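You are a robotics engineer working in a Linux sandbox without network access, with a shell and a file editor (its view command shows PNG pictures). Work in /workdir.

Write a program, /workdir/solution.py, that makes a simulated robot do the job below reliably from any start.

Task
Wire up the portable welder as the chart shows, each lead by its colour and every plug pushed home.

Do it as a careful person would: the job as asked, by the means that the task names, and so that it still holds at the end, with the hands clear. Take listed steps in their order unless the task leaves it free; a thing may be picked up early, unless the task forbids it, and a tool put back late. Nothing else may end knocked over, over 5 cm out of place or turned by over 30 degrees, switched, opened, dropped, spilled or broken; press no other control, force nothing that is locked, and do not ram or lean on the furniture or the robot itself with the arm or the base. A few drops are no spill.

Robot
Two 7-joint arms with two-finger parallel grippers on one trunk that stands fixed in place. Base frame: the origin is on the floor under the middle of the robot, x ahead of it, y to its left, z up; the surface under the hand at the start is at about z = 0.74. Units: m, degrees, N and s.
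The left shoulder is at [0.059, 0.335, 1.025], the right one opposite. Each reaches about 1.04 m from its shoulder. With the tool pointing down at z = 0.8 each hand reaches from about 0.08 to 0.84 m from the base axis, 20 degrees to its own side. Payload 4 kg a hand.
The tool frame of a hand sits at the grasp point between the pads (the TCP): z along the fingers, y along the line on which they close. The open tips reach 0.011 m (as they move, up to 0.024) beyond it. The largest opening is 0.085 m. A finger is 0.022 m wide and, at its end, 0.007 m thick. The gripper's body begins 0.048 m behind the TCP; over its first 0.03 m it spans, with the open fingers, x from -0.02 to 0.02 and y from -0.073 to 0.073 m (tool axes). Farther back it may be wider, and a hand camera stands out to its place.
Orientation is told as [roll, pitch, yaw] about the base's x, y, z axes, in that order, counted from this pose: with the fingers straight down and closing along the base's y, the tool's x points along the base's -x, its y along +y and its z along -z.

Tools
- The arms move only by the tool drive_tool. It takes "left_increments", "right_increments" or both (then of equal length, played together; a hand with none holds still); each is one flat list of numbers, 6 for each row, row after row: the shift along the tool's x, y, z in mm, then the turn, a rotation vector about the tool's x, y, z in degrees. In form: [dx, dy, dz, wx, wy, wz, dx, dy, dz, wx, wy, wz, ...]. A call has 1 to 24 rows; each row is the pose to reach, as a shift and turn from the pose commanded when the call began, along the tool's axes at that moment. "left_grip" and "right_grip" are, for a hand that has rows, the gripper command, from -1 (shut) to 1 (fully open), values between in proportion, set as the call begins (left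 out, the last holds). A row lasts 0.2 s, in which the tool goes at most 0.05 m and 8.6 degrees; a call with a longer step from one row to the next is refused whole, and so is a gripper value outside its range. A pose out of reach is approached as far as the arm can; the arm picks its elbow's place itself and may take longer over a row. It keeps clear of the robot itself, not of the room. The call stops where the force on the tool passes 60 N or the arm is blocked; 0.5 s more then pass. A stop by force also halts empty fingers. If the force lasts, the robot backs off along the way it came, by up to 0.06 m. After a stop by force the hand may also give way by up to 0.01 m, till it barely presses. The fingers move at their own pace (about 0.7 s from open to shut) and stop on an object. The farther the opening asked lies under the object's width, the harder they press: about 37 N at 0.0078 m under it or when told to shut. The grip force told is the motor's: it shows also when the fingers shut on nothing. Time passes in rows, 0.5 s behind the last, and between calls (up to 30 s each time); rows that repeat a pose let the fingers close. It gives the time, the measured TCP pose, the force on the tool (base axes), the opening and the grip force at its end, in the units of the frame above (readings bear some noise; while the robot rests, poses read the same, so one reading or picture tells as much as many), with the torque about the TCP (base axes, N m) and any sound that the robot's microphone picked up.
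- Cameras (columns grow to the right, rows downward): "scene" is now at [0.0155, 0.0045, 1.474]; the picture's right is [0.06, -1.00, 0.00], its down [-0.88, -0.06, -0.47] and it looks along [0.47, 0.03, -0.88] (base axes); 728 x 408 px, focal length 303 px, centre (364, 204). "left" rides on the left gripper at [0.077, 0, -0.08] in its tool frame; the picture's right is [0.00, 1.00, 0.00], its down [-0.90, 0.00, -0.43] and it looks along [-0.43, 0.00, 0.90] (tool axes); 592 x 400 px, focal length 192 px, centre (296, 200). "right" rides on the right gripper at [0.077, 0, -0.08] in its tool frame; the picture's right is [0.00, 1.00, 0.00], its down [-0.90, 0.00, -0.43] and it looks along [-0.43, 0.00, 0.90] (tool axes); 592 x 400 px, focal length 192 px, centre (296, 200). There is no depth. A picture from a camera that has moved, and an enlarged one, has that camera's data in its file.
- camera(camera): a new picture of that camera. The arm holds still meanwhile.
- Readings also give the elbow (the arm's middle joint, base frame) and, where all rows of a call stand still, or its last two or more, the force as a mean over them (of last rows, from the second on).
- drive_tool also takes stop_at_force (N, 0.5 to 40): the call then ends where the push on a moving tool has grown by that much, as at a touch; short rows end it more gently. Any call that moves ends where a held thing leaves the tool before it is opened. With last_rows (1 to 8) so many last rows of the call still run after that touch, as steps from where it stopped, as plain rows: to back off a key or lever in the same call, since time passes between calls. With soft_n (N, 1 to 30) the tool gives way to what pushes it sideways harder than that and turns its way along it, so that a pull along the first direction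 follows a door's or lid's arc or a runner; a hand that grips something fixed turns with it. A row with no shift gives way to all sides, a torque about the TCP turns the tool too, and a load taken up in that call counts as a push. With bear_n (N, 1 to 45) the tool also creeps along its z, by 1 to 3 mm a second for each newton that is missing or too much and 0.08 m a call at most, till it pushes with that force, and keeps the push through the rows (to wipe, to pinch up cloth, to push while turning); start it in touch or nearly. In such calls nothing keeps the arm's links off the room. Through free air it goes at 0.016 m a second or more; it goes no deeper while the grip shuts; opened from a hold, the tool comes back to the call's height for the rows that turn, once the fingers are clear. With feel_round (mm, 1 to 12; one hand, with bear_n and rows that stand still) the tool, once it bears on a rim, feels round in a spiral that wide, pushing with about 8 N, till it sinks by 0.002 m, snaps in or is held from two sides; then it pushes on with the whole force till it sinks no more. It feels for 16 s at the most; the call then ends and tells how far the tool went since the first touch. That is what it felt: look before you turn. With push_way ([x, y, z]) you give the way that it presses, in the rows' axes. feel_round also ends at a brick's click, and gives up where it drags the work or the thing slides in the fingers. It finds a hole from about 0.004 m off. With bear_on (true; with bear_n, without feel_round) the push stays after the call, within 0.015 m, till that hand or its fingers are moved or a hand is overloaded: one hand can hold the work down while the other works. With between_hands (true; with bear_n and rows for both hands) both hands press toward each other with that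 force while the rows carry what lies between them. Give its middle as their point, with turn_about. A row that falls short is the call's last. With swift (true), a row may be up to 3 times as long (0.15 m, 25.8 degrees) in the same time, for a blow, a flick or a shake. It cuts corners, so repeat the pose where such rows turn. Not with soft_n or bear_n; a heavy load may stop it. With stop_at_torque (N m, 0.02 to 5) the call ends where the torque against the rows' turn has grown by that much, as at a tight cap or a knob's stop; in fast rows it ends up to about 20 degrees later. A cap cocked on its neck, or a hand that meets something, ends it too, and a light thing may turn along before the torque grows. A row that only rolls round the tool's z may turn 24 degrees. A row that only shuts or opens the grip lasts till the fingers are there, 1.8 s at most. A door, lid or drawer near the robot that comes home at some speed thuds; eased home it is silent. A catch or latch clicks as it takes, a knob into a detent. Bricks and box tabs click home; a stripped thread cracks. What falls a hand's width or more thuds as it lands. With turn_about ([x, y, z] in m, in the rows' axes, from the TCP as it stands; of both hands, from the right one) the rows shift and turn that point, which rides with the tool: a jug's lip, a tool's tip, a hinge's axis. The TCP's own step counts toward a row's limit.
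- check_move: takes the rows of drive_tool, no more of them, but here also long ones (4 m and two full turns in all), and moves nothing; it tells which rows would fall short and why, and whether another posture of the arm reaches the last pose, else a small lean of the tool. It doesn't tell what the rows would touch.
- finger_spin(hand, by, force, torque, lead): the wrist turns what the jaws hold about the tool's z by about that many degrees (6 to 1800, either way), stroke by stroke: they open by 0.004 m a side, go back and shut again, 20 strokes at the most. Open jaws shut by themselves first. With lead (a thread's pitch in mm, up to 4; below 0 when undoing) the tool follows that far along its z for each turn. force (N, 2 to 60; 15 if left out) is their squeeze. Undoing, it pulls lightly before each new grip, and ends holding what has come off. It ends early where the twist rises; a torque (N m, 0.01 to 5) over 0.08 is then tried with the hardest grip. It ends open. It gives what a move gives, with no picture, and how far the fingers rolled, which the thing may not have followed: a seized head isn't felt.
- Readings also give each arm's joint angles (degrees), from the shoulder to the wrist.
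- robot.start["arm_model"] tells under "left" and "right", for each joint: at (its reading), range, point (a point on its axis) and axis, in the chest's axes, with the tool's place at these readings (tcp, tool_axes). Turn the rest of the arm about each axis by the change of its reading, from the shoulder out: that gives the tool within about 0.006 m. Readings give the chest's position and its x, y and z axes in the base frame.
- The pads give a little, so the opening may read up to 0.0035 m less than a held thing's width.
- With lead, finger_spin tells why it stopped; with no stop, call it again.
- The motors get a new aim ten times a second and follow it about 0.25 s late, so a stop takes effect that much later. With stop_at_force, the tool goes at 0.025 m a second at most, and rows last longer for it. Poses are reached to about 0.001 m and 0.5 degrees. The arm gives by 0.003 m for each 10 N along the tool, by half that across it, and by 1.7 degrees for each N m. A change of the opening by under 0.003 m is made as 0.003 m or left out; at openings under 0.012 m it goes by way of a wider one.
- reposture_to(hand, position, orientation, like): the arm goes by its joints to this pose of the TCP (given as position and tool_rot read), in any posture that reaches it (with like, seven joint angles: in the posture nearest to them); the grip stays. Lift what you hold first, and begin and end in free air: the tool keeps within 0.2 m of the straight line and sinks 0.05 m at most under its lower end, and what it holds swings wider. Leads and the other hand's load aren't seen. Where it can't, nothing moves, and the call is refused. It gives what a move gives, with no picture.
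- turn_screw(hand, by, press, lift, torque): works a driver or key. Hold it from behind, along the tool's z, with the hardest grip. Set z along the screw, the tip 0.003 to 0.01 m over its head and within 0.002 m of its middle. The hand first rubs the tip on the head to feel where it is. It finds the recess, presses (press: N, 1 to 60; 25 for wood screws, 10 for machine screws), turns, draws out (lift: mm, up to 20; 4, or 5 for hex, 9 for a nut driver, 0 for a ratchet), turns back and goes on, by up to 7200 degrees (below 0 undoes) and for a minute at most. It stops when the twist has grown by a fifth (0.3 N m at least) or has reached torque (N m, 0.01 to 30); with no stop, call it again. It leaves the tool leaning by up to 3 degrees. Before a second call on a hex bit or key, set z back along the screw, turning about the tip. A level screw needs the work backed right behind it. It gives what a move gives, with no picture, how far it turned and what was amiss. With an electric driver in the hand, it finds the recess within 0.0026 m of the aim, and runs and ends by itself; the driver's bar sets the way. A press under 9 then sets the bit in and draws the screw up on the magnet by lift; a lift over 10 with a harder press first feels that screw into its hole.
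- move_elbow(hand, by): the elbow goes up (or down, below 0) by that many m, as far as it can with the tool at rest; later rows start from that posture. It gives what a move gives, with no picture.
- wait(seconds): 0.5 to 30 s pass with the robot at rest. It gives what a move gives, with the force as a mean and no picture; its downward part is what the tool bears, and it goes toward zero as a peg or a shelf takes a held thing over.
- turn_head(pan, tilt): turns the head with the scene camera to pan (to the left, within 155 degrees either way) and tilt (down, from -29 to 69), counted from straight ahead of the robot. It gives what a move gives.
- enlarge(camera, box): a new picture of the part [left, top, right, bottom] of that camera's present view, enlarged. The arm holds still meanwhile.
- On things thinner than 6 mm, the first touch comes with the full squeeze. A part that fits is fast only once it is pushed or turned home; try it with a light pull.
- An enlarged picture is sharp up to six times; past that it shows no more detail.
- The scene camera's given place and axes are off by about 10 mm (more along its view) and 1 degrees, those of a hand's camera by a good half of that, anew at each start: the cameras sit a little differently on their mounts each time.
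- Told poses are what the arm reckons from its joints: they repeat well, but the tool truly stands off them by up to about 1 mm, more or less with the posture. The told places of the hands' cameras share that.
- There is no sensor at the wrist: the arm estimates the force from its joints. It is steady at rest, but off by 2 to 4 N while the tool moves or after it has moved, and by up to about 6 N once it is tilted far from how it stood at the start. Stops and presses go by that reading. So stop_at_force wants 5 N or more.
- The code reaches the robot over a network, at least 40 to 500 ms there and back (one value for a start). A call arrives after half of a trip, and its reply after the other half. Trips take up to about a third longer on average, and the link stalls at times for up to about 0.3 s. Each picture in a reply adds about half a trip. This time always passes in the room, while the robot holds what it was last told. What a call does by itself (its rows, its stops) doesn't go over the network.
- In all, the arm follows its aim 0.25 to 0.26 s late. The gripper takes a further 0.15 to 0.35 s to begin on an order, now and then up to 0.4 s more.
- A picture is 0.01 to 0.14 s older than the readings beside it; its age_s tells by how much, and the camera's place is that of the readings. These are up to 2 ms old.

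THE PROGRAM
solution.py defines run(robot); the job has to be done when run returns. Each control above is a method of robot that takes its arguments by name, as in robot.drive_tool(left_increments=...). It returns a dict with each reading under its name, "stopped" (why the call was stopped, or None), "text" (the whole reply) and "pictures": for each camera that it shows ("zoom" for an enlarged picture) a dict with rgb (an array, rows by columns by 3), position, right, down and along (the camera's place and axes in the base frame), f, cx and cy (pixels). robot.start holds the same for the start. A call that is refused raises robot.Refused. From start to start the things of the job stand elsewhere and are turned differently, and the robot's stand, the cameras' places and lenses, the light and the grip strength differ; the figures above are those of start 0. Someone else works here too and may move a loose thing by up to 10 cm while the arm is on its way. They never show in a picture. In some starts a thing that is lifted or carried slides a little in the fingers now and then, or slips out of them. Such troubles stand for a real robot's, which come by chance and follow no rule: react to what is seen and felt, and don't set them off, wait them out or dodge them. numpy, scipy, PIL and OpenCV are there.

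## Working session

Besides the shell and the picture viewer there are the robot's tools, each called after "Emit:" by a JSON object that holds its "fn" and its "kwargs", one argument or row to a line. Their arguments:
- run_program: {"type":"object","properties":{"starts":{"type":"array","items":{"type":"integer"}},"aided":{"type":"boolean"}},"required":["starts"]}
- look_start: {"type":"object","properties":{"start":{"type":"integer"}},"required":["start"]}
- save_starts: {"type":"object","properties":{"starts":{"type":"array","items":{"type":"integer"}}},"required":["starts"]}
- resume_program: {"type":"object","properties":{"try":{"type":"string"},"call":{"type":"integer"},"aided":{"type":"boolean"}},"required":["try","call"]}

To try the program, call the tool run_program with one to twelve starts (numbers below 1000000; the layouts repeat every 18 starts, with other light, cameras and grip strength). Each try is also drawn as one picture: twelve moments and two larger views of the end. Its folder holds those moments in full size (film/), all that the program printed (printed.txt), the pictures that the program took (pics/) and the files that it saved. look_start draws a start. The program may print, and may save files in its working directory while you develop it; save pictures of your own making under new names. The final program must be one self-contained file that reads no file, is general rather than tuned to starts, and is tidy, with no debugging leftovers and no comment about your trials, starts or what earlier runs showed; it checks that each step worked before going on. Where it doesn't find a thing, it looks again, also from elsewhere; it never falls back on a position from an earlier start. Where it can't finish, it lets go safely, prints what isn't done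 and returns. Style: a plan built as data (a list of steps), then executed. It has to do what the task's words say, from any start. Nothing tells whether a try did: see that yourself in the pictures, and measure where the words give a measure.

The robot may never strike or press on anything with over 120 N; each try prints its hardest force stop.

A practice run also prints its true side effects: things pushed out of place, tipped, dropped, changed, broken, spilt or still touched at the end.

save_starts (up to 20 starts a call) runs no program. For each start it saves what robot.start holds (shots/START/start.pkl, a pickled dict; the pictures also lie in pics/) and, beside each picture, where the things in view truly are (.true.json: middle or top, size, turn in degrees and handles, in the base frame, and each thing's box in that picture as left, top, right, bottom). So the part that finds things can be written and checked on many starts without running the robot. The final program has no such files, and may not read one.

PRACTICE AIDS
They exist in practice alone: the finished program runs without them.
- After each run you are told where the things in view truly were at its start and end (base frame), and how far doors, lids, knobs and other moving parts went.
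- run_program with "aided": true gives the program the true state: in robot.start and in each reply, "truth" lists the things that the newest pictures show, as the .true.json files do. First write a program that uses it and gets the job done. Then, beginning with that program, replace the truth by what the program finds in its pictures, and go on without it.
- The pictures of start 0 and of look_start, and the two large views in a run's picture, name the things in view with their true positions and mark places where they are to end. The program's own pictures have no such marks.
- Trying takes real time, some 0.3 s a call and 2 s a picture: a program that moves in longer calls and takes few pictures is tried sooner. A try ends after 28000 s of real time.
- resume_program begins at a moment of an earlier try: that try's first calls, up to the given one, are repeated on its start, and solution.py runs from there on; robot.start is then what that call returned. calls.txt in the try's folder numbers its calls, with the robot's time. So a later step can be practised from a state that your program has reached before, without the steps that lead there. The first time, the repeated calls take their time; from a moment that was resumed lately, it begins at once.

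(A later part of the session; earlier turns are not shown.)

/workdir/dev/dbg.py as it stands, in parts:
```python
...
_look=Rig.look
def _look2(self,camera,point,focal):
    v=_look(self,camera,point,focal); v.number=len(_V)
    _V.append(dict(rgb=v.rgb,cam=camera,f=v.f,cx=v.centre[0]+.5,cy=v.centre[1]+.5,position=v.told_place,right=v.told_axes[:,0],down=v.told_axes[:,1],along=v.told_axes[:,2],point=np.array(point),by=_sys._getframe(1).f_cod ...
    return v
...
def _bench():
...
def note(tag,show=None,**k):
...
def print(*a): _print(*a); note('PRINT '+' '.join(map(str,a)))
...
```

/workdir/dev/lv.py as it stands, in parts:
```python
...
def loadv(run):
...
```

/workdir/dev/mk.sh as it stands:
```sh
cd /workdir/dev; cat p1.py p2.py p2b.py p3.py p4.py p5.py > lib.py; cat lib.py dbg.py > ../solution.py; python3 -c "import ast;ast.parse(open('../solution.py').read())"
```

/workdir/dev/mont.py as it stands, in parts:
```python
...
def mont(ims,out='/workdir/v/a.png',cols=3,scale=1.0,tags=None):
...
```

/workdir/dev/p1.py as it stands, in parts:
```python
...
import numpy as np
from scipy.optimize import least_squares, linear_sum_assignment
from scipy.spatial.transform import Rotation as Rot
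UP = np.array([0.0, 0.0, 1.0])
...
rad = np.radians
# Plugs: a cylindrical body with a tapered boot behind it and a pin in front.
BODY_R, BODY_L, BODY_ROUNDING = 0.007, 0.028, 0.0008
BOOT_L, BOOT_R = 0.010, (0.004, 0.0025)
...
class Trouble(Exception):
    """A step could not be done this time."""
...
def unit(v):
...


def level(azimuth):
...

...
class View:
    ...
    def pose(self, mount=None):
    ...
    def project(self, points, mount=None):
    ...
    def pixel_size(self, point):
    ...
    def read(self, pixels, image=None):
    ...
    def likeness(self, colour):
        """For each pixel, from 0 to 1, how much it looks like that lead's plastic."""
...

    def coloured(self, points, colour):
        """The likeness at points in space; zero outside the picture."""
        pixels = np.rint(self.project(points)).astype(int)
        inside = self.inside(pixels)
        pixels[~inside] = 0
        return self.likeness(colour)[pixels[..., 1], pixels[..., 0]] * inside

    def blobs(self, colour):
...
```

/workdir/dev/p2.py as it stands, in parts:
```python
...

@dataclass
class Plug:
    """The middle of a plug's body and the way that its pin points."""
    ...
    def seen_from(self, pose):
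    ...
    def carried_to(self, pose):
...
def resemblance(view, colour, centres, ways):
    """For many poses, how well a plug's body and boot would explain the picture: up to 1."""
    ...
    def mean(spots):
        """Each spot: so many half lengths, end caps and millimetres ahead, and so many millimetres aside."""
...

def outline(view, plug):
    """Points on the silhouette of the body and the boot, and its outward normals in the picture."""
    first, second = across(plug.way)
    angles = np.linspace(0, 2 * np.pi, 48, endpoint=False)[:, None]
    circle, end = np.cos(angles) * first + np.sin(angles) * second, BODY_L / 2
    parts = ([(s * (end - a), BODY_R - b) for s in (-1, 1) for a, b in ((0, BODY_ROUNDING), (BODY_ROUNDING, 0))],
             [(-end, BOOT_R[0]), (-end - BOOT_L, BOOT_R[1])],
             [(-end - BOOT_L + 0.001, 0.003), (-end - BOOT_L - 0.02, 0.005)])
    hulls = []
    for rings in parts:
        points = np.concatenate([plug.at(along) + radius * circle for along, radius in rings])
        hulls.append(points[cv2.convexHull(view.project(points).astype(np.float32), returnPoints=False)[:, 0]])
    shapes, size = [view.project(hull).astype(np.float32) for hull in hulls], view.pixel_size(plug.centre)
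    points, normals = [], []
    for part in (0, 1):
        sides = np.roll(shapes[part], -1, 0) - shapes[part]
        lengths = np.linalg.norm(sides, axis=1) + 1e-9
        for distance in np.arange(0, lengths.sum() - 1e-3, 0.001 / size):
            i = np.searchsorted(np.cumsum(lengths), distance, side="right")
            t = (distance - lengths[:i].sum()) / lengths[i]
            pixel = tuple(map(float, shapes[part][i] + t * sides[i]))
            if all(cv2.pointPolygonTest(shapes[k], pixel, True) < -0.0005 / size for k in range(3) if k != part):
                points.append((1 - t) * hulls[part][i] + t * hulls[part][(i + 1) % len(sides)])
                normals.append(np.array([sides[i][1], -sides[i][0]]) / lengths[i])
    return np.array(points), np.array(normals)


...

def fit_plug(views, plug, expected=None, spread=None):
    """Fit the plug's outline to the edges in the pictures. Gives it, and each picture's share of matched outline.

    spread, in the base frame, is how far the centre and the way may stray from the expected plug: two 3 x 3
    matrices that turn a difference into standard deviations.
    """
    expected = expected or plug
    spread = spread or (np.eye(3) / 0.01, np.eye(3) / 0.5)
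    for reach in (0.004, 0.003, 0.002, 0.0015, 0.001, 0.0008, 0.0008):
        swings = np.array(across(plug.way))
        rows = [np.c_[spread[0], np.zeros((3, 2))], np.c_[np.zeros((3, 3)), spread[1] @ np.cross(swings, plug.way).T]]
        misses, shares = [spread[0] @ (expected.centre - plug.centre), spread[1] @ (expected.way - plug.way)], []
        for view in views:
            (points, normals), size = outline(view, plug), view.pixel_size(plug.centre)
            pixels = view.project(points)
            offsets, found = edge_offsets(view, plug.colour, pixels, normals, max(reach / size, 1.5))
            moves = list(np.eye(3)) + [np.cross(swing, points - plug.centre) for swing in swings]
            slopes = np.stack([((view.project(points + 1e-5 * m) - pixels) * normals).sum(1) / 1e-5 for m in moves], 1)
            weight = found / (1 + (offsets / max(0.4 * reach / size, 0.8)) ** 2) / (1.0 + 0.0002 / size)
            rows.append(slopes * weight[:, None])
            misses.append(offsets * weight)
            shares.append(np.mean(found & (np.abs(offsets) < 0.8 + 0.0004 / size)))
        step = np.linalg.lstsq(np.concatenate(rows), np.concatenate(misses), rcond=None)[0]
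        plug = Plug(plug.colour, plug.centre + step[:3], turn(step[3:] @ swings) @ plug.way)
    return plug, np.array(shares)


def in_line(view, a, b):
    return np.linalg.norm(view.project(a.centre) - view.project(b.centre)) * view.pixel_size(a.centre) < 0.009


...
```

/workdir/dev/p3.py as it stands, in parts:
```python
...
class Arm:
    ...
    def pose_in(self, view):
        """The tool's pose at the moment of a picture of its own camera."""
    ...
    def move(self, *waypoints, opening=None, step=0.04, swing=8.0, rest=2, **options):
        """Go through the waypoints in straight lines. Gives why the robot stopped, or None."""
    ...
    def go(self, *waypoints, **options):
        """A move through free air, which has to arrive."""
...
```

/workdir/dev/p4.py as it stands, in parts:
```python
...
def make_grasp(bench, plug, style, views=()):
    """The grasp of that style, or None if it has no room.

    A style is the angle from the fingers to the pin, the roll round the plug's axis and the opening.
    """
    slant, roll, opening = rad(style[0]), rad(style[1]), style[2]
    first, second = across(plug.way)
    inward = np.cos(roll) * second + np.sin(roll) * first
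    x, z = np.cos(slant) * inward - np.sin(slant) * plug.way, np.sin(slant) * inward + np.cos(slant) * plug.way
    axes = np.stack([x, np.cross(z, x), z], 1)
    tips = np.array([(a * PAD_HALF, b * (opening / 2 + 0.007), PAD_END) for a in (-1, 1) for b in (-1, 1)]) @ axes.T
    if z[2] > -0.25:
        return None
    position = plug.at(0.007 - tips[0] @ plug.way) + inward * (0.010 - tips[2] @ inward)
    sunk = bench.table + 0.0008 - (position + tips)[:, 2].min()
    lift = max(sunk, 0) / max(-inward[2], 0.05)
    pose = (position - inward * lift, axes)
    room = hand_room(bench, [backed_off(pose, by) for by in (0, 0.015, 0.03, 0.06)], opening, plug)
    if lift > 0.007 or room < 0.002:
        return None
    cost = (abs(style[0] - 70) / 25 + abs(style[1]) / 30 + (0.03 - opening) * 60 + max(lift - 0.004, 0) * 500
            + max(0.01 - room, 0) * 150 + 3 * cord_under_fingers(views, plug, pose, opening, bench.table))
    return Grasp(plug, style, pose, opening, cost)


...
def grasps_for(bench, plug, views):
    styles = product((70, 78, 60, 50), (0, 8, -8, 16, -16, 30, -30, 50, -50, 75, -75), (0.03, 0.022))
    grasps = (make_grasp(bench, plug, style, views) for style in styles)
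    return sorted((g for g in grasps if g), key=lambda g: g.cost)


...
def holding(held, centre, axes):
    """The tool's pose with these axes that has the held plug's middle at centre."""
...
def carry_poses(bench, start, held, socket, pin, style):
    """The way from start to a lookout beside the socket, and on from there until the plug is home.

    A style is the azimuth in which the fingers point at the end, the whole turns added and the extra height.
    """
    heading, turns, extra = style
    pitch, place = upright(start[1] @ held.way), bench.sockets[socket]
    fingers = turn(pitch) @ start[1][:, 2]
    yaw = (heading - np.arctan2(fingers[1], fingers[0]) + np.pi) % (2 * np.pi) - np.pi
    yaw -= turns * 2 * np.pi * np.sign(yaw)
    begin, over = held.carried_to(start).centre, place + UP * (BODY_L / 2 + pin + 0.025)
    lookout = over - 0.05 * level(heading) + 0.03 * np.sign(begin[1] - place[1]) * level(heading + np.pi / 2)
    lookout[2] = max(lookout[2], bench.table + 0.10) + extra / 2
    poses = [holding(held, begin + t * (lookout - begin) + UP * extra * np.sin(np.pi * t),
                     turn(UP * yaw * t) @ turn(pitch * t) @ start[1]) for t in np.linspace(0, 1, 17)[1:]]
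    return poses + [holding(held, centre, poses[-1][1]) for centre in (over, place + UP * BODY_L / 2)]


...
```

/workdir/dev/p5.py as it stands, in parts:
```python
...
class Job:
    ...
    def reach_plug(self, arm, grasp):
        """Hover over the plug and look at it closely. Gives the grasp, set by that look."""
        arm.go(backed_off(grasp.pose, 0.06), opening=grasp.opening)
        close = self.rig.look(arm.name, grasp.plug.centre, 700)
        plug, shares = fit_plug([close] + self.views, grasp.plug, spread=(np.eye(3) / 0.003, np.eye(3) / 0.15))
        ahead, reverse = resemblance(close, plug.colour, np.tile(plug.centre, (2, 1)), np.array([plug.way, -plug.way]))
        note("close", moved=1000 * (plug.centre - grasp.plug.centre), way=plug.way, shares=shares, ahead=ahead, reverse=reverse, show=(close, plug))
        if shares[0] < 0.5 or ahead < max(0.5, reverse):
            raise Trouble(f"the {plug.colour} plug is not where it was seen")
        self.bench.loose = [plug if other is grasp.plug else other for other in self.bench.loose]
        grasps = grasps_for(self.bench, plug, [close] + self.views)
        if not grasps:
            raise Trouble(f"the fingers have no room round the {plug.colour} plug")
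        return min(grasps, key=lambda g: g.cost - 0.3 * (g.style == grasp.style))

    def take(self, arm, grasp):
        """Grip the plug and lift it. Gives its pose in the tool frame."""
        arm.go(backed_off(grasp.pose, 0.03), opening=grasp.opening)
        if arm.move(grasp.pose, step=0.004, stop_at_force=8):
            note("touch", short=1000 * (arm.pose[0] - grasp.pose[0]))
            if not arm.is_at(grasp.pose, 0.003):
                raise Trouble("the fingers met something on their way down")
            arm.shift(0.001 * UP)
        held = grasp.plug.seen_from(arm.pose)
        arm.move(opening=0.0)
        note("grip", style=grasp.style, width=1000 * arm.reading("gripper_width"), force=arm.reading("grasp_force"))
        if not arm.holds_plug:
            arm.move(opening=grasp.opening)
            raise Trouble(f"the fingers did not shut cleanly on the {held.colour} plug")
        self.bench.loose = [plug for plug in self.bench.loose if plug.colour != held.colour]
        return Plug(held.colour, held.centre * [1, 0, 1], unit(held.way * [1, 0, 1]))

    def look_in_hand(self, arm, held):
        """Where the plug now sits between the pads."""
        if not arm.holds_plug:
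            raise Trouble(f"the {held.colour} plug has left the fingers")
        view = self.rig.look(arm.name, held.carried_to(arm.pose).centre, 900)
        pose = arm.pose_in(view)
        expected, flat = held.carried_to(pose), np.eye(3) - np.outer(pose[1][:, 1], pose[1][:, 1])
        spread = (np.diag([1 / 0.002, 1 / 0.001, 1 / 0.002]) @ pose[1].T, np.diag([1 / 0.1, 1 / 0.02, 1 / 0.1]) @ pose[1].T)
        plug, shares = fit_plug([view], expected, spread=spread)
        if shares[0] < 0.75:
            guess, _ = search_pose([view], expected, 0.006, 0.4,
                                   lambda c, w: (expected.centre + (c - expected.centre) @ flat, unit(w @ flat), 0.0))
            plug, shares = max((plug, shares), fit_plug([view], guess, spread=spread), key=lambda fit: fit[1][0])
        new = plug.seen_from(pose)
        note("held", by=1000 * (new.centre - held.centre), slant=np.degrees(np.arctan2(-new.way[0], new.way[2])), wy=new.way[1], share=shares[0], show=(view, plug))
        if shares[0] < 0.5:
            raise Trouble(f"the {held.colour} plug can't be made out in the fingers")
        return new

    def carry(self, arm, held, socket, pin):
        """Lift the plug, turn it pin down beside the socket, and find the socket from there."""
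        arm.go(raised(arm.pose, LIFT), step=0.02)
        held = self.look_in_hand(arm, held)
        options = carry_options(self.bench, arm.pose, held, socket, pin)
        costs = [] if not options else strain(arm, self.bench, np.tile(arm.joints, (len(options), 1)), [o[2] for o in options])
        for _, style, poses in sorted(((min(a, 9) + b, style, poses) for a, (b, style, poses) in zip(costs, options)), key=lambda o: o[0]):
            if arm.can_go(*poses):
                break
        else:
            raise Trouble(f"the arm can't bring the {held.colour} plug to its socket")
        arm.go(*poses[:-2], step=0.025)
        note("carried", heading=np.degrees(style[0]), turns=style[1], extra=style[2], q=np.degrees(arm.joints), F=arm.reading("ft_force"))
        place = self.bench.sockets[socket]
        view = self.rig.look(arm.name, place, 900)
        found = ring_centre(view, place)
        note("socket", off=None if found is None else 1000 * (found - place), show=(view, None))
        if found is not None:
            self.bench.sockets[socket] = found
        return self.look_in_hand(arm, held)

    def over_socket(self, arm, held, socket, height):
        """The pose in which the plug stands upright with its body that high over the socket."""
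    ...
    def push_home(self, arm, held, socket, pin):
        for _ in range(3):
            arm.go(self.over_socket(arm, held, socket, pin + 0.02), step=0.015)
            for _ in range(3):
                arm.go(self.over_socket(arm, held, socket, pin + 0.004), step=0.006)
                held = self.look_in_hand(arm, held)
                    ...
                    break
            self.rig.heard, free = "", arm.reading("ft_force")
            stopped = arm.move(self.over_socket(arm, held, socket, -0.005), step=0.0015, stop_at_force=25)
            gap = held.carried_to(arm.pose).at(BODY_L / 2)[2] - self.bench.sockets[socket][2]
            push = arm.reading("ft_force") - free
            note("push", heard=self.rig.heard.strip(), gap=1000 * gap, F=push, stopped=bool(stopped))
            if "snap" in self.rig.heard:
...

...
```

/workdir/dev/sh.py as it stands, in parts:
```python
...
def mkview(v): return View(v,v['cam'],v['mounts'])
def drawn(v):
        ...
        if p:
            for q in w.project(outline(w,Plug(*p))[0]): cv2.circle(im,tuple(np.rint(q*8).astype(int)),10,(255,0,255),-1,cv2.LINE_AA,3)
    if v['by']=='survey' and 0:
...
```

View /workdir/v/a.png

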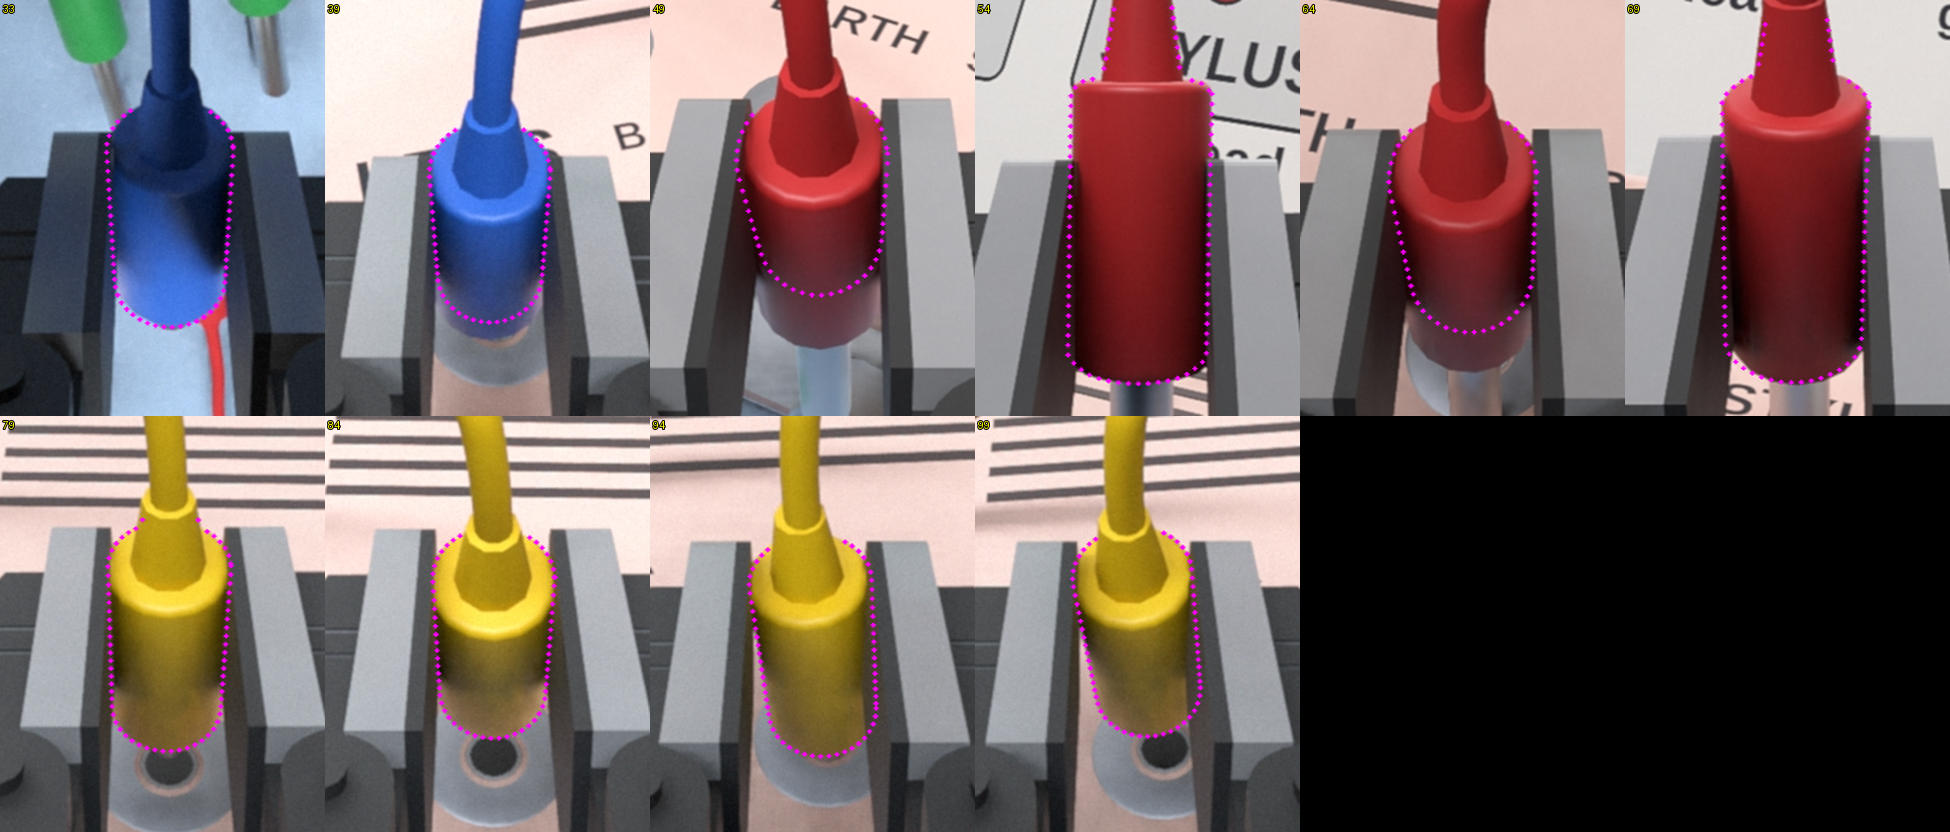

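```bash
cd /workdir/dev; python3 - <<'E'
s=open('p1.py').read()
s=s.replace('''    def coloured(self, points, colour):
        """The likeness at points in space; zero outside the picture."""
        pixels = np.rint(self.project(points)).astype(int)
        inside = self.inside(pixels)
        pixels[~inside] = 0
        return self.likeness(colour)[pixels[..., 1], pixels[..., 0]] * inside
''','''    def edges(self, blur):
        """The picture's edges, spread over so many pixels, each as a complex number of twice its normal's angle."""
        if blur not in self.maps:
            gy, gx = np.gradient(cv2.GaussianBlur(np.log(self.rgb.astype(np.float32) + 50), (0, 0), 1.2), axis=(0, 1))
            double = ((gx + 1j * gy) ** 2).sum(-1)
            size, angle = np.sqrt(np.abs(double)).astype(np.float32), np.angle(double) / 2
            pixels, normals = np.dstack(np.indices(size.shape)[::-1]), np.dstack([np.cos(angle), np.sin(angle)])
            crest = (size >= self.read(pixels + normals, size)) & (size >= self.read(pixels - normals, size))
            field = crest * np.clip((size - 0.008) / 0.035, 0, 1) * np.exp(2j * angle)
            self.maps[blur] = 2.5 * blur * gaussian_filter(field, blur)
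        return self.maps[blur]

    def sample(self, image, points):
        """An image's values where the points in space are seen; zero outside the picture."""
        pixels = np.rint(self.project(points)).astype(int)
        inside = self.inside(pixels)
        pixels[~inside] = 0
        return image[pixels[..., 1], pixels[..., 0]] * inside

    def coloured(self, points, colour):
        return self.sample(self.likeness(colour), points)
''').replace("from scipy.optimize","from scipy.ndimage import gaussian_filter\nfrom scipy.optimize")
s=s.replace("BODY_R, BODY_L, BODY_ROUNDING = 0.007, 0.028, 0.0008","BODY_R, BODY_L, BODY_ROUNDING = 0.0069, 0.028, 0.001")
open('p1.py','w').write(s)
s=open('p2.py').read()
a=s.index('def outline'); b=s.index('def fit_plug')
s=s[:a]+'''def outline(view, centres, ways):
    """For many poses, points on the plug's outline and its outward normals in the picture.

    The first FRONT points lie on the arc at the body's front; the last RIM points, on the near edge of its back.
    """
    (eye, axes), centres, ways = view.pose(), centres[:, None], ways[:, None]
    side = unit(np.cross(ways, centres - eye))
    near, end, points, normals = np.cross(ways, side), BODY_L / 2 - BODY_ROUNDING, [], []

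    def arc(along, degrees):
        middle, angles = centres + along * ways, rad(degrees)[:, None]
        up = near * np.sign(((middle - eye) * ways).sum(-1, keepdims=True))
        radial = np.cos(angles) * side + np.sin(angles) * up
        ring = middle + (BODY_R - BODY_ROUNDING) * radial
        out = unit(np.cross(np.cross(ways, radial), ring - eye))
        out *= np.sign((out * radial).sum(-1, keepdims=True))
        points.append(ring + BODY_ROUNDING * out)
        normals.append(out)

    def flanks(along, radius, taper):
        lean = np.clip(radius[:, None] / np.abs(((centres - eye) * near).sum(-1, keepdims=True)), 0, 0.9)
        for sign in (-1, 1):
            out = sign * np.sqrt(1 - lean ** 2) * side + lean * near
            points.append(centres + along[:, None] * ways + radius[:, None] * out)
            normals.append(out - taper * ways)

    arc(end, np.linspace(20, 160, FRONT))
    arc(-end, -np.array([10, 20, 30, 40, 140, 150, 160, 170]))
    flanks(np.linspace(-0.012, 0.012, 10), np.full(10, BODY_R), 0.0)
    flanks(-BODY_L / 2 - BOOT_L * np.linspace(0.6, 0.95, 3), np.interp(np.linspace(0.6, 0.95, 3), (0, 1), BOOT_R), 0.15)
    arc(-end, np.linspace(25, 155, RIM))
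    return np.concatenate(points, 1), unit(np.concatenate(normals, 1) @ axes[:, :2])


def edge_support(view, centres, ways, blur):
    """For many poses, the share of the outline that runs along edges in the picture."""
    points, normals = outline(view, centres, ways)
    along = view.sample(view.edges(blur), points) * (normals[..., 0] - 1j * normals[..., 1]) ** 2
    return np.minimum(along.real, 1).mean(1)


def edge_offsets(view, colour, pixels, normals, reach):
    """How far along each normal the plug's edge lies, in pixels, and whether there is one.

    The front arc mirrors its surroundings, so it need not show the plug's colour.
    """
    steps = np.arange(-round(2 * reach) - 6, round(2 * reach) + 7) / 2
    lines = pixels[:, None] + steps[:, None] * normals[:, None]
    profile, like = view.read(lines), view.read(lines, view.likeness(colour))
    slope = np.linalg.norm(profile[:, 7:-5] - profile[:, 5:-7], axis=-1)
    outside = np.minimum(like[:, 12:], like[:, 9:-3])
    drop = np.clip(np.maximum(like[:, :-12], like[:, 3:-9]) - outside, 0, 1)
    drop[:FRONT] = np.maximum(drop, 0.6 * (1 - outside))[:FRONT]
    merit = slope * drop * np.exp(-0.5 * (steps[6:-6] / reach) ** 2)
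    rows, best = np.arange(len(lines)), np.clip(merit.argmax(1), 1, slope.shape[1] - 2)
    low, middle, high = (slope[rows, best + k] for k in (-1, 0, 1))
    between_steps = np.clip(0.5 * (high - low) / np.maximum(2 * middle - low - high, 1e-3), -1, 1)
    return steps[6:-6][best] + between_steps / 2, (drop[rows, best] > 0.35) & (middle > 4) & view.inside(pixels)


'''+s[b:]
s=s.replace("def fit_plug(views, plug, expected=None, spread=None):","def fit_plug(views, plug, spread, expected=None, reach=0.004):")
s=s.replace('''    spread = spread or (np.eye(3) / 0.01, np.eye(3) / 0.5)
    for reach in (0.004, 0.003, 0.002, 0.0015, 0.001, 0.0008, 0.0008):
''','''    for reach in np.geomspace(reach, 0.0006, 7):
''')
s=s.replace('''            (points, normals), size = outline(view, plug), view.pixel_size(plug.centre)
            pixels = view.project(points)
''','''            points, normals = (part[0, :-RIM] for part in outline(view, plug.centre[None], plug.way[None]))
            pixels, size = view.project(points), view.pixel_size(plug.centre)
''')
s=s.replace('''def in_line(''','''def fit_held(view, pose, held):
    """The pose between the pads, in the tool frame, of a plug last known as held; and how well it fits."""
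    random, slant = np.random.default_rng(0), np.arctan2(-held.way[0], held.way[2])
    sight = unit((held.centre - (view.pose()[0] - pose[0]) @ pose[1]) * [1, 0, 1])
    basis, best = np.array([np.cross(sight, [0, 1, 0]), [0, 1, 0], sight]), np.zeros((1, 4))
    for shrink, blur, count in ((1, 5, 4000), (0.3, 5, 2000), (0.12, 2.5, 2000), (0.05, 1.5, 1000), (0.02, 1.5, 1000)):
        tried = best[random.integers(len(best), size=count)] + random.normal(size=(count, 4)) * shrink * [0.005, 0.0006, 0.004, 0.4]
        centres = pose[0] + (held.centre + tried[:, :3] @ basis) @ pose[1].T
        ways = np.outer(-np.sin(slant + tried[:, 3]), pose[1][:, 0]) + np.outer(np.cos(slant + tried[:, 3]), pose[1][:, 2])
        support = edge_support(view, centres, ways, blur) + 0.5 * resemblance(view, held.colour, centres, ways)
        order = np.argsort(0.01 * np.log1p((tried / [0.003, 0.001, 0.001, 0.15]) ** 2).sum(1) - support)[:40]
        best = tried[order]
    plug = Plug(held.colour, centres[order[0]], ways[order[0]])
    spread = (np.diag([1 / 0.004, 1 / 0.002, 1 / 0.0005]) @ basis @ pose[1].T, np.diag([10, 100, 10]) @ pose[1].T)
    plug, _ = fit_plug([view], plug, spread, reach=0.0006)
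    return plug.seen_from(pose), support[order[0]]


def in_line(''')
s=s.replace('''@dataclass
class Plug:''','''FRONT, RIM = 15, 10


@dataclass
class Plug:''')
open('p2.py','w').write(s)
s=open('sh.py').read()
s=s.replace("outline(w,Plug(*p))[0]","outline(w,p[1][None],p[2][None])[0][0]")
open('sh.py','w').write(s)
E
sh mk.sh; cat > t8.py <<'E'
from sh import *
import time
V=loadv(sys.argv[1]); ims=[];tags=[]
def pose_of(v):
    seat=v['seat'][v['cam']]; w=mkview(v); axes=w.told_axes@seat[1].T; return w.told_place-axes@seat[0],axes
prev=None
for n,v in enumerate(V):
    if v['by']=='reach_plug': prev=Plug(v['show'][0][1][0],np.array([-0.0015,0,0.0225]),np.array([-np.sin(rad(70)),0,np.cos(rad(70))])); print('--')
    if v['by']!='look_in_hand': continue
    w=mkview(v); P=pose_of(v); t=time.time(); h,sc=fit_held(w,P,prev); prev=h
    print(n,(h.centre*1000).round(1),round(np.degrees(np.arctan2(-h.way[0],h.way[2])),1),round(sc,2),end=' | ')
    p=h.carried_to(P); v['show']=[('',(p.colour,p.centre,p.way))]; ims.append(drawn(v)[20:340,190:400]); tags.append(n)
print(time.time()-t)
k=int(sys.argv[2]); mont(ims[::k],cols=9,scale=1,tags=tags[::k])
E
python3 t8.py 009_start9 2
```

```text
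--
18 [-5.7  0.  28.3] 77.7 1.08 | 20 [-5.2 -0.  27.9] 77.3 1.12 | 21 [-5.6 -0.  28.3] 77.8 1.06 | 22 [-4.5 -0.  27. ] 76.6 1.12 | 23 [-4.4  0.1 26.9] 76.3 1.11 | 24 [-5.1 -0.2 26.7] 84.9 1.15 | 25 [-5.5 -0.2 27. ] 85.1 1.12 | 26 [-4.3 -0.2 24.6] 90.3 1.18 | 27 [-4.4 -0.2 24.7] 90.2 1.16 | 28 [-4.3  0.  24.5] 92.5 1.18 | --
33 [-6.1  0.5 30.3] 73.3 1.18 | 35 [-6.1  0.5 30.3] 74.6 1.23 | 36 [-6.   0.3 30.2] 73.8 1.12 | 37 [-5.9  0.4 31.2] 68.8 1.17 | 38 [-5.9  0.3 31.2] 69.2 1.15 | 39 [-5.9  0.4 31.3] 68.7 1.13 | 40 [-5.8  0.4 30.5] 71.2 1.07 | 41 [-5.9  0.4 31.1] 72.8 1.08 | 42 [-6.8  0.4 30.5] 79.9 1.09 | --
47 [-4.5 -0.1 24. ] 72.2 1.17 | 49 [-5.1 -0.2 25. ] 73.9 1.13 | 50 [-5.  -0.2 25. ] 74.2 1.1 | 51 [-5.4 -0.2 25.5] 74.4 1.1 | 52 [-5.1 -0.1 24.9] 73.5 1.09 | 53 [ 0.  -0.2 26.9] 99.4 0.96 | 54 [ 3.  -0.1 23.9] 115.8 1.14 | --
59 [-4.3 -0.1 25.1] 73.4 1.17 | 61 [-4.2 -0.2 25.1] 73.5 1.14 | 62 [-4.2 -0.2 25.1] 73.4 1.12 | 63 [-4.1 -0.2 25. ] 73.3 1.13 | 64 [-4.2 -0.1 25. ] 73.1 1.14 | 65 [-2.8 -0.2 24.8] 90.8 1.22 | 66 [-2.7 -0.2 24.7] 91.0 1.2 | 67 [-2.7 -0.2 24.7] 91.1 1.22 | 68 [ 1.8  0.  21.8] 98.9 1.21 | 69 [ 1.5 -0.1 22.2] 99.6 1.19 | 70 [ 1.8 -0.1 21.8] 101.7 1.16 | --
75 [-8.4  0.4 27.2] 75.9 1.21 | 77 [-8.1  0.3 27.2] 76.2 1.09 | 78 [-8.2  0.4 27.3] 76.4 1.26 | 79 [-8.3  0.3 27.4] 76.4 1.22 | 80 [-8.6  0.3 28.1] 73.4 1.23 | 81 [-8.5  0.3 28. ] 73.4 1.22 | 82 [-8.3  0.4 28.1] 69.7 1.22 | 83 [-8.2  0.3 28. ] 69.7 1.23 | 84 [-8.2  0.4 28.4] 65.9 1.22 | --
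89 [-9.   0.5 29. ] 73.3 0.9 | 91 [-9.5  0.4 30.6] 73.2 0.9 | 92 [-10.6   0.5  30.9] 79.4 1.09 | 93 [-10.5   0.4  31.1] 79.0 0.98 | 94 [-10.4   0.4  30.7] 79.0 0.99 | 95 [-10.1   0.4  31. ] 77.2 0.96 | 96 [-9.7  0.5 31.2] 73.7 0.92 | 97 [-10.3   0.5  33.8] 69.7 0.94 | 98 [-10.6   0.5  33.9] 71.8 0.94 | 99 [-10.    0.5  34.2] 67.4 0.93 | 0.31805968284606934
```

View /workdir/v/a.png

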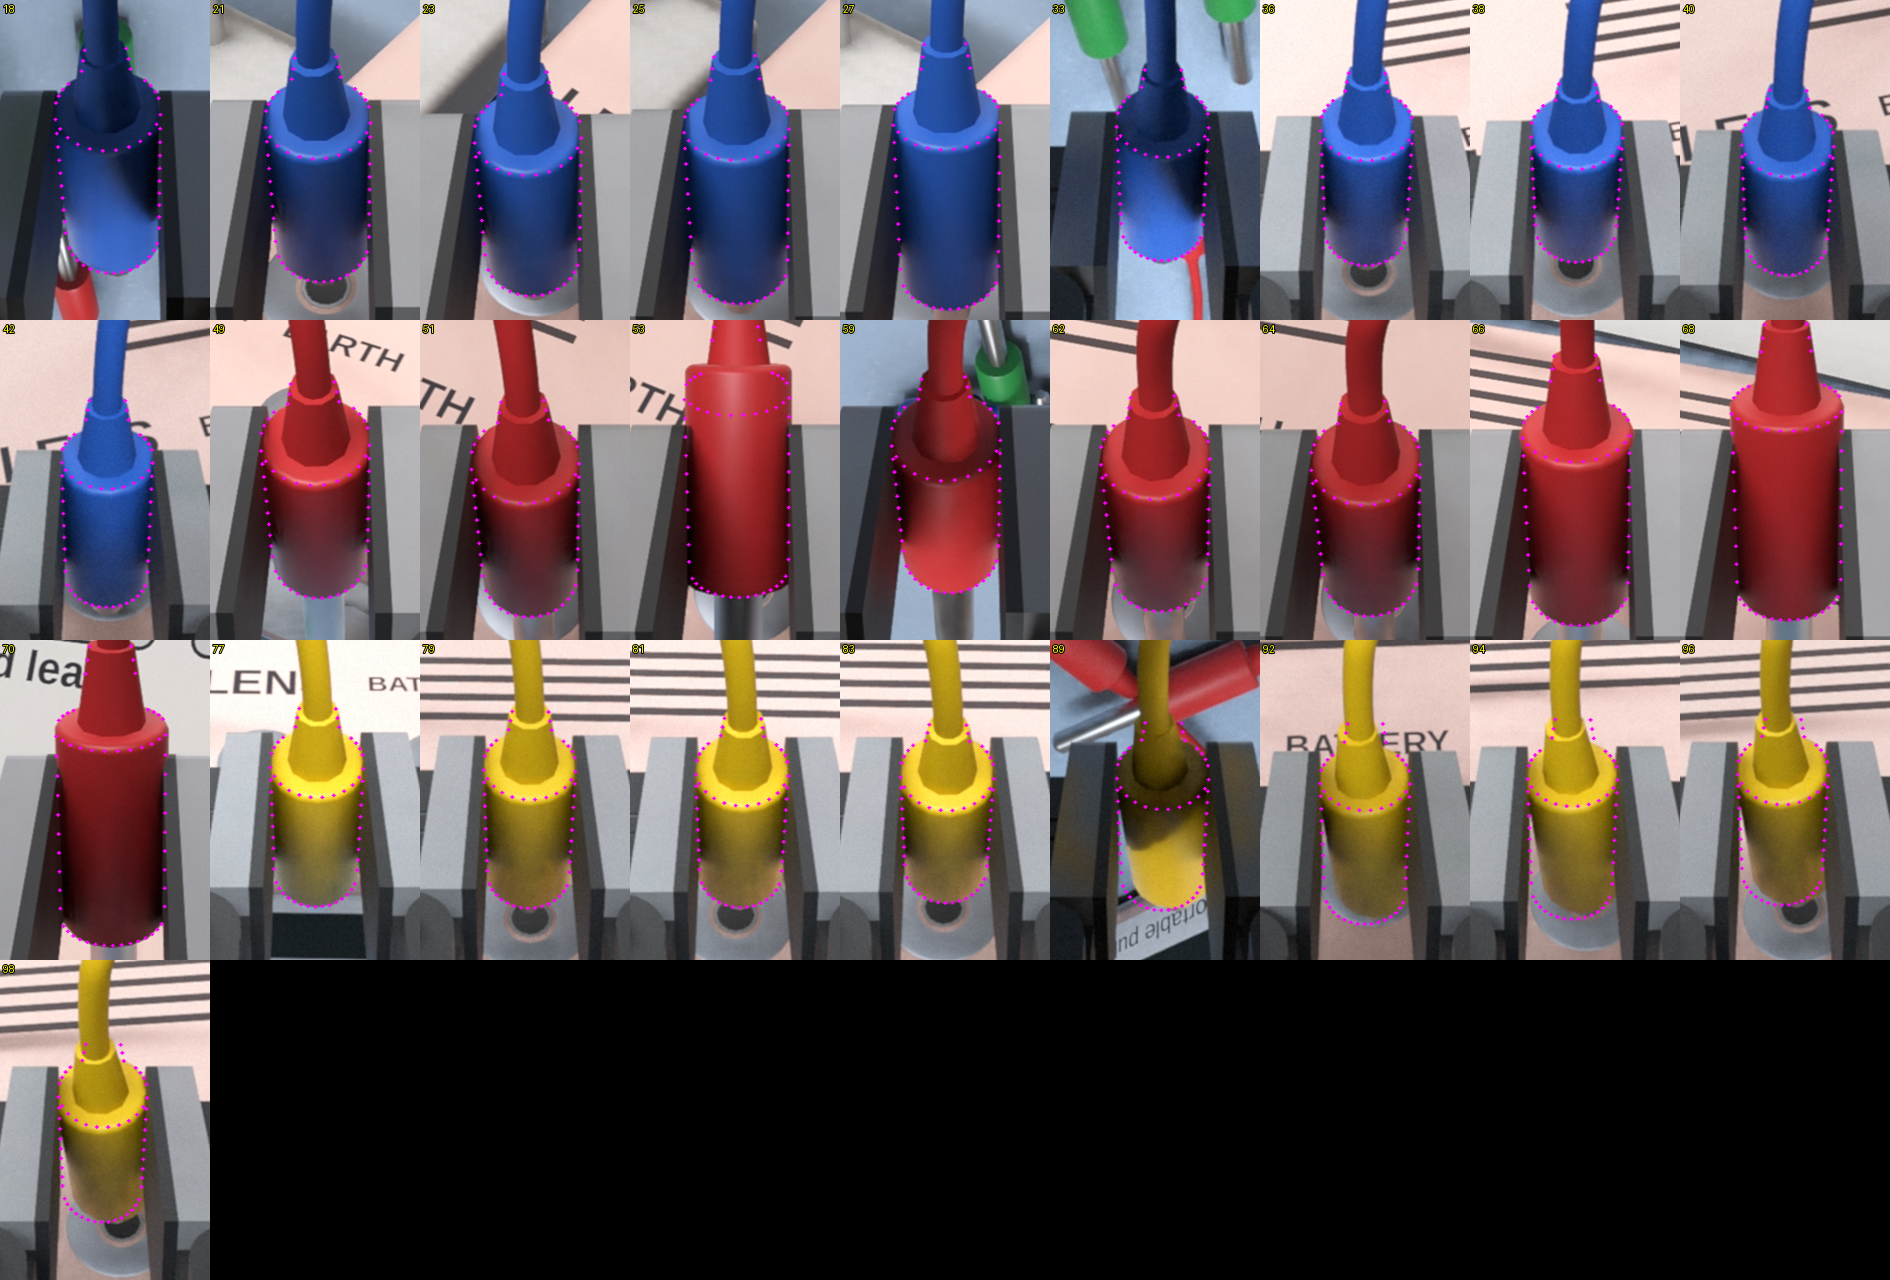

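```bash
cd /workdir/dev; python3 - <<'E'
s=open('p5.py').read()
a=s.index("        pose = arm.pose_in(view)"); b=s.index("    def carry(")
s=s[:a]+'''        pose = arm.pose_in(view)
        new, support = fit_held(view, pose, held)
        note("held", at=1000 * new.centre, by=1000 * (new.centre - held.centre), slant=np.degrees(np.arctan2(-new.way[0], new.way[2])), wy=new.way[1], support=support, show=(view, new.carried_to(pose)))
        if support < 0.7:
            raise Trouble(f"the {held.colour} plug can't be made out in the fingers")
        return new

'''+s[b:]
s=s.replace("arm.go(*poses[:-2], step=0.025)","arm.go(*poses[:-3], step=0.025)")
s=s.replace('''        for _ in range(3):
            arm.go(self.over_socket(arm, held, socket, pin + 0.02), step=0.015)
''','''        position, axes = self.over_socket(arm, held, socket, pin + 0.02)
        arm.go((position - 0.05 * unit(axes[:, 2] * [1, 1, 0]), axes), (position, axes), step=0.015)
        for _ in range(2):
''')
s=s.replace('''            stopped = arm.move(self.over_socket(arm, held, socket, -0.005), step=0.0015, stop_at_force=25)
''','''            stopped = arm.move(self.over_socket(arm, held, socket, -0.012), step=0.0018, stop_at_force=24)
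''').replace("stopped=bool(stopped))","stopped=stopped)")
s=s.replace('''plug, shares = fit_plug([close] + self.views, grasp.plug, spread=''','''plug, shares = fit_plug([close] + self.views, grasp.plug, spread=''')
s=s.replace('''        return Plug(held.colour, held.centre * [1, 0, 1]''','''        note("expect", at=1000 * held.centre, slant=np.degrees(np.arctan2(-held.way[0], held.way[2])))
        return Plug(held.colour, held.centre * [1, 0, 1]''')
open('p5.py','w').write(s)
s=open('p4.py').read()
s=s.replace("over - 0.05 * level(heading) + 0.03 * np.sign","over - 0.06 * level(heading) + 0.065 * np.sign")
s=s.replace('''    return poses + [holding(held, centre, poses[-1][1]) for centre in (over, place + UP * BODY_L / 2)]''','''    closing = (over - 0.05 * level(heading), over, place + UP * BODY_L / 2)
    return poses + [holding(held, centre, poses[-1][1]) for centre in closing]''')
s=s.replace("np.linspace(0, 1, 17)[1:]","np.linspace(0, 1, 16)[1:]")
s=s.replace("product((70, 78, 60, 50),","product((78, 70, 60, 50),").replace("abs(style[0] - 70) / 25","abs(style[0] - 78) / 25")
open('p4.py','w').write(s)
s=open('dbg.py').read()
s=s.replace("    v=_look(self,camera,point,focal); v.number=len(_V)\n","""    got={}
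    class _R:
        def __getattr__(_,k): return getattr(rb,k)
        def enlarge(_,**k): got['r']=rb.enlarge(**k); return got['r']
    rb=self.robot; self.robot=_R()
    try: v=_look(self,camera,point,focal)
    finally: self.robot=rb
    v.number=len(_V)
""").replace("bench=_bench()))","bench=_bench(),truth=got['r'].get('truth')))")
open('dbg.py','w').write(s)
E
sh mk.sh
```

```text
(no output)
```

Emit:
{"fn": "run_program", "kwargs": {
  "starts": [13],
  "aided": true
}}

```text
start 13: the program ran to its end; ended at 774 s after 341 calls; force stops 0; side effects: none; picture: runs/010_start13/film.png
truly, at the start (base frame, m): yellow lead middle [0.271, 0.183, 0.742]; yellow plug middle [0.293, 0.061, 0.747], turned 19.0 degrees; yellow plug middle [0.331, 0.075, 0.747], turned 19.0 degrees; blue lead middle [0.396, -0.241, 0.743]; blue plug middle [0.414, -0.118, 0.747], turned 169.0 degrees; blue plug middle [0.452, -0.131, 0.747], turned -154.0 degrees; red lead middle [0.424, 0.194, 0.743]; red plug middle [0.386, 0.07, 0.747], turned 165.0 degrees; red plug middle [0.424, 0.057, 0.747], turned -23.0 degrees; green lead middle [0.279, -0.152, 0.742]; green plug middle [0.314, -0.022, 0.747], turned 157.0 degrees; green plug middle [0.351, -0.038, 0.747], turned 157.0 degrees; battery pack middle [0.507, 0.286, 0.765], turned -97.0 degrees; lens stand middle [0.552, 0.17, 0.795], turned -90.0 degrees; earth block middle [0.516, -0.244, 0.76], turned -83.0 degrees; stylus stand middle [0.541, -0.141, 0.797], turned -96.0 degrees
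truly, at the end (base frame, m): yellow lead middle [0.396, 0.085, 0.745]; yellow plug middle [0.29, 0.103, 0.748], turned -85.0 degrees; yellow plug middle [0.327, 0.069, 0.749], turned 19.0 degrees; blue lead middle [0.407, -0.17, 0.743]; blue plug middle [0.445, -0.068, 0.748], turned 53.0 degrees; blue plug middle [0.464, -0.061, 0.747], turned -23.0 degrees; red lead middle [0.446, 0.133, 0.746]; red plug middle [0.373, 0.033, 0.747], turned 122.0 degrees; red plug middle [0.403, 0.023, 0.747], turned 114.0 degrees; green lead middle [0.485, -0.07, 0.804]; green plug middle [0.326, -0.022, 0.747], turned -148.0 degrees; green plug middle [0.508, 0.0, 0.816], turned -139.0 degrees; pink mailer left inner wall middle [0.41, -0.498, 0.741], turned to 0.0 degrees (shut 90.0, open 0.0); purple cloth middle [0.459, 0.519, 0.753], its own corners [[0.333, 0.609, 0.746], [0.332, 0.423, 0.748], [0.603, 0.45, 0.746], [0.596, 0.606, 0.746]], 64% lying open; pink mailer left wall top middle [0.41, -0.53, 0.741], turned to 0.0 degrees (shut 90.0, open 0.0); pink mailer left front ear middle [0.329, -0.571, 0.741], turned to -0.0 degrees (shut 90.0, open 0.0)
truly, parts that move: pink mailer left inner wall turns from 90 (shut) to 0 (open) degrees: 0 at the start, 0 to 0 on the way, 0 at the end; pink mailer left wall top turns from 90 (shut) to 0 (open) degrees: 0 at the start, 0 to 0 on the way, 0 at the end; pink mailer left front ear turns from 90 (shut) to 0 (open) degrees: -0 at the start, -0 to -0 on the way, -0 at the end; pink mailer left outer wall turns from 90 (shut) to 0 (open) degrees: -0 at the start, -0 to -0 on the way, -0 at the end
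connect lens: the blue plug does not go home
connect lens: the fingers have no room round the blue plug
connect stylus: the red plug does not go home
connect stylus: the red plug does not go home
connect battery: the yellow plug does not go home
connect battery: the yellow plug does not go home
connect earth: the green plug does not go home
connect earth: the green plug does not go home
filled 1
```

```bash
cd /workdir/dev; grep -E "push|grip|socket #|touch|PRINT|bench|seated" ../runs/010_start13/log.txt | cut -c1-170 | head -44; cat > t9.py <<'E'
from sh import *
V=loadv(sys.argv[1])
def pose_of(v):
    seat=v['seat'][v['cam']]; w=mkview(v); axes=w.told_axes@seat[1].T; return w.told_place-axes@seat[0],axes
E=[]
for n,v in enumerate(V):
    if v['by']=='reach_plug' and E: print('  ',np.round(np.mean(E,0),1),len(E)); E=[]
    if v['by'] not in('look_in_hand','reach_plug') or not v['truth']: continue
    c,ce,w=v['show'][0][1]; mid=ce+w*(0.01 if c in('red','green') else 0); P=pose_of(v)
    T=v['truth']; T=T['things'] if isinstance(T,dict) else T
    T=[x for x in T if x['name']==c+' plug']
    if not T: continue
    x=min(T,key=lambda x:np.linalg.norm(mid-x['centre']))
    tilt=np.degrees(np.arccos(abs(w[2]))); e=np.r_[1000*(mid-x['centre'])@P[1],tilt-min(x['tilt'],180-x['tilt'])]
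    if v['by']=='reach_plug': print(n,v['cam'],c,'close',(1000*(mid-x['centre'])).round(1),end='')
    else: E.append(e)
print('  ',np.round(np.mean(E,0),1),len(E))
E
python3 t9.py 010_start13
```

```text
78 bench table=0.742 miss=0.573 sockets=[0.516 0.084 0.504 -0.041 0.476 0.290 0.521 0.171 0.511 -0.137 0.486 -0.247]
111 grip style=(78, 0, 0.022) width=13.9 force=28.0
123 socket #19 off=[0.608 -1.3 0.000]
134 push heard= gap=-1.2 F=[-3.3 2.1 21.6] stopped=None
143 push heard= gap=-1.6 F=[-1.0 0.200 21.0] stopped=None
160 PRINT connect lens: the blue plug does not go home 
191 PRINT connect lens: the fingers have no room round the blue plug 
219 grip style=(78, 0, 0.022) width=13.9 force=27.5
231 socket #34 off=[-5.7 3.1 0.000]
242 push heard= gap=15.2 F=[0.900 -1.2 -0.700] stopped=stopped in row 19 (right hand): the force on the tool changed by as much as was asked; the commanded pose now lies 
254 push heard= gap=15.5 F=[2.4 -1.8 2.8] stopped=stopped in row 19 (right hand): the force on the tool changed by as much as was asked; the commanded pose now lies on th
274 PRINT connect stylus: the red plug does not go home 
315 grip style=(78, 0, 0.022) width=13.9 force=27.8
326 socket #46 off=[1.3 2.8 0.000]
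337 push heard= gap=21.9 F=[1.5 -0.500 -0.700] stopped=stopped in row 16 (right hand): the force on the tool changed by as much as was asked; the commanded pose now lies 
346 push heard= gap=22.3 F=[1.1 -0.200 2.3] stopped=stopped in row 15 (right hand): the force on the tool changed by as much as was asked; the commanded pose now lies on 
365 PRINT connect stylus: the red plug does not go home 
402 grip style=(78, 0, 0.022) width=13.7 force=27.8
413 socket #57 off=[-6.1 5.6 0.000]
424 push heard= gap=1.6 F=[-6.3 -5.7 21.0] stopped=None
434 push heard= gap=2.1 F=[-0.200 -0.700 3.0] stopped=stopped in row 16 (right hand): the force on the tool changed by as much as was asked; the commanded pose now lies o
453 PRINT connect battery: the yellow plug does not go home 
490 grip style=(78, 0, 0.03) width=13.9 force=28.4
501 socket #68 off=[0.357 -0.308 0.000]
514 push heard= gap=2.6 F=[0.800 -0.900 0.700] stopped=stopped in row 17 (right hand): the force on the tool changed by as much as was asked; the commanded pose now lies 
523 push heard= gap=2.5 F=[-4.0 -2.3 21.0] stopped=None
542 PRINT connect battery: the yellow plug does not go home 
578 grip style=(78, 0, 0.022) width=13.7 force=27.6
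589 socket #80 off=[0.606 -1.2 0.000]
603 push heard=snap gap=-6.5 F=[0.200 3.0 7.3] stopped=None
608 seated #83 off=[0.064 -0.079 -0.652] share=0.551
641 grip style=(78, 0, 0.03) width=13.9 force=27.7
648 socket #89 off=[0.523 0.394 0.000]
664 push heard= gap=4.0 F=[0.900 -0.500 20.1] stopped=None
676 push heard= gap=22.4 F=[0.400 -0.800 1.4] stopped=stopped in row 18 (left hand): the force on the tool changed by as much as was asked; the commanded pose now lies on
694 PRINT connect earth: the green plug does not go home 
716 grip style=(78, 0, 0.03) width=13.9 force=28.0
724 socket #101 off=[-4.0 3.2 0.000]
738 push heard= gap=4.4 F=[0.700 1.5 19.7] stopped=None
749 push heard= gap=22.1 F=[-0.500 1.3 3.0] stopped=stopped in row 17 (left hand): the force on the tool changed by as much as was asked; the commanded pose now lies on t
767 PRINT connect earth: the green plug does not go home 
773 PRINT filled 1 
17 left blue close [0.8 0.  1.1]   [-2.3  1.2  4.4 -3.9] 6
28 left blue close [0.3 0.1 1.7]32 right red close [-1.5  2.5  2.7]   [-4.7 -1.1  0.5 -4.1] 7
44 right red close [-1.9  1.1  1.7]   [-5.2 -1.2  0.5 -5.1] 6
55 right yellow close [-2.2 -0.3  2.5]   [-5.  -1.1  1.1 -4.1] 6
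66 right yellow close [-2.2 -0.4  2.2]   [-4.6 -1.2  0.3 -2.1] 7
78 left green close [0.2 0.1 1.3]   [-1.8  1.   2.8 -2.4] 3
87 left green close [ 1.  -0.3  0.7]   [-2.3  0.3  4.  -1.6] 7
99 left green close [ 0.5 -0.3  1.2]   [-2.9  0.2  4.7 -0.5] 6
```

```bash
cd /workdir/dev; cat > t10.py <<'E'
from sh import *
def pose_of(v):
    seat=v['seat'][v['cam']]; w=mkview(v); axes=w.told_axes@seat[1].T; return w.told_place-axes@seat[0],axes
def pads(v,end):
    im=cv2.resize(v['rgb'],None,fx=1,fy=1); w=mkview(v); P=pose_of(v); h=v['state'][v['cam']+'_gripper_width']/2
    for s in(-1,1):
        c=np.array(list(product((-.011,.011),(s*h,s*(h+.007)),(end-.0375,end))))
        px=w.project(P[0]+c@P[1].T)
        for a in range(8):
            for k in(1,2,4):
                if not a&k: cv2.line(im,tuple(np.rint(px[a]*8).astype(int)),tuple(np.rint(px[a|k]*8).astype(int)),(0,255,0),1,cv2.LINE_AA,3)
    return im
V=loadv('010_start13'); U=loadv('009_start9')
ims=[pads(V[n],.024) for n in (19,34,46,57,101)]+[pads(U[n],.024) for n in (19,34)]+[pads(V[n],.011) for n in (15,16)]
mont(ims,cols=3,tags=[19,34,46,57,101,'9:19','9:34',15,16])
E
python3 t10.py
```

```text
(no output)
```

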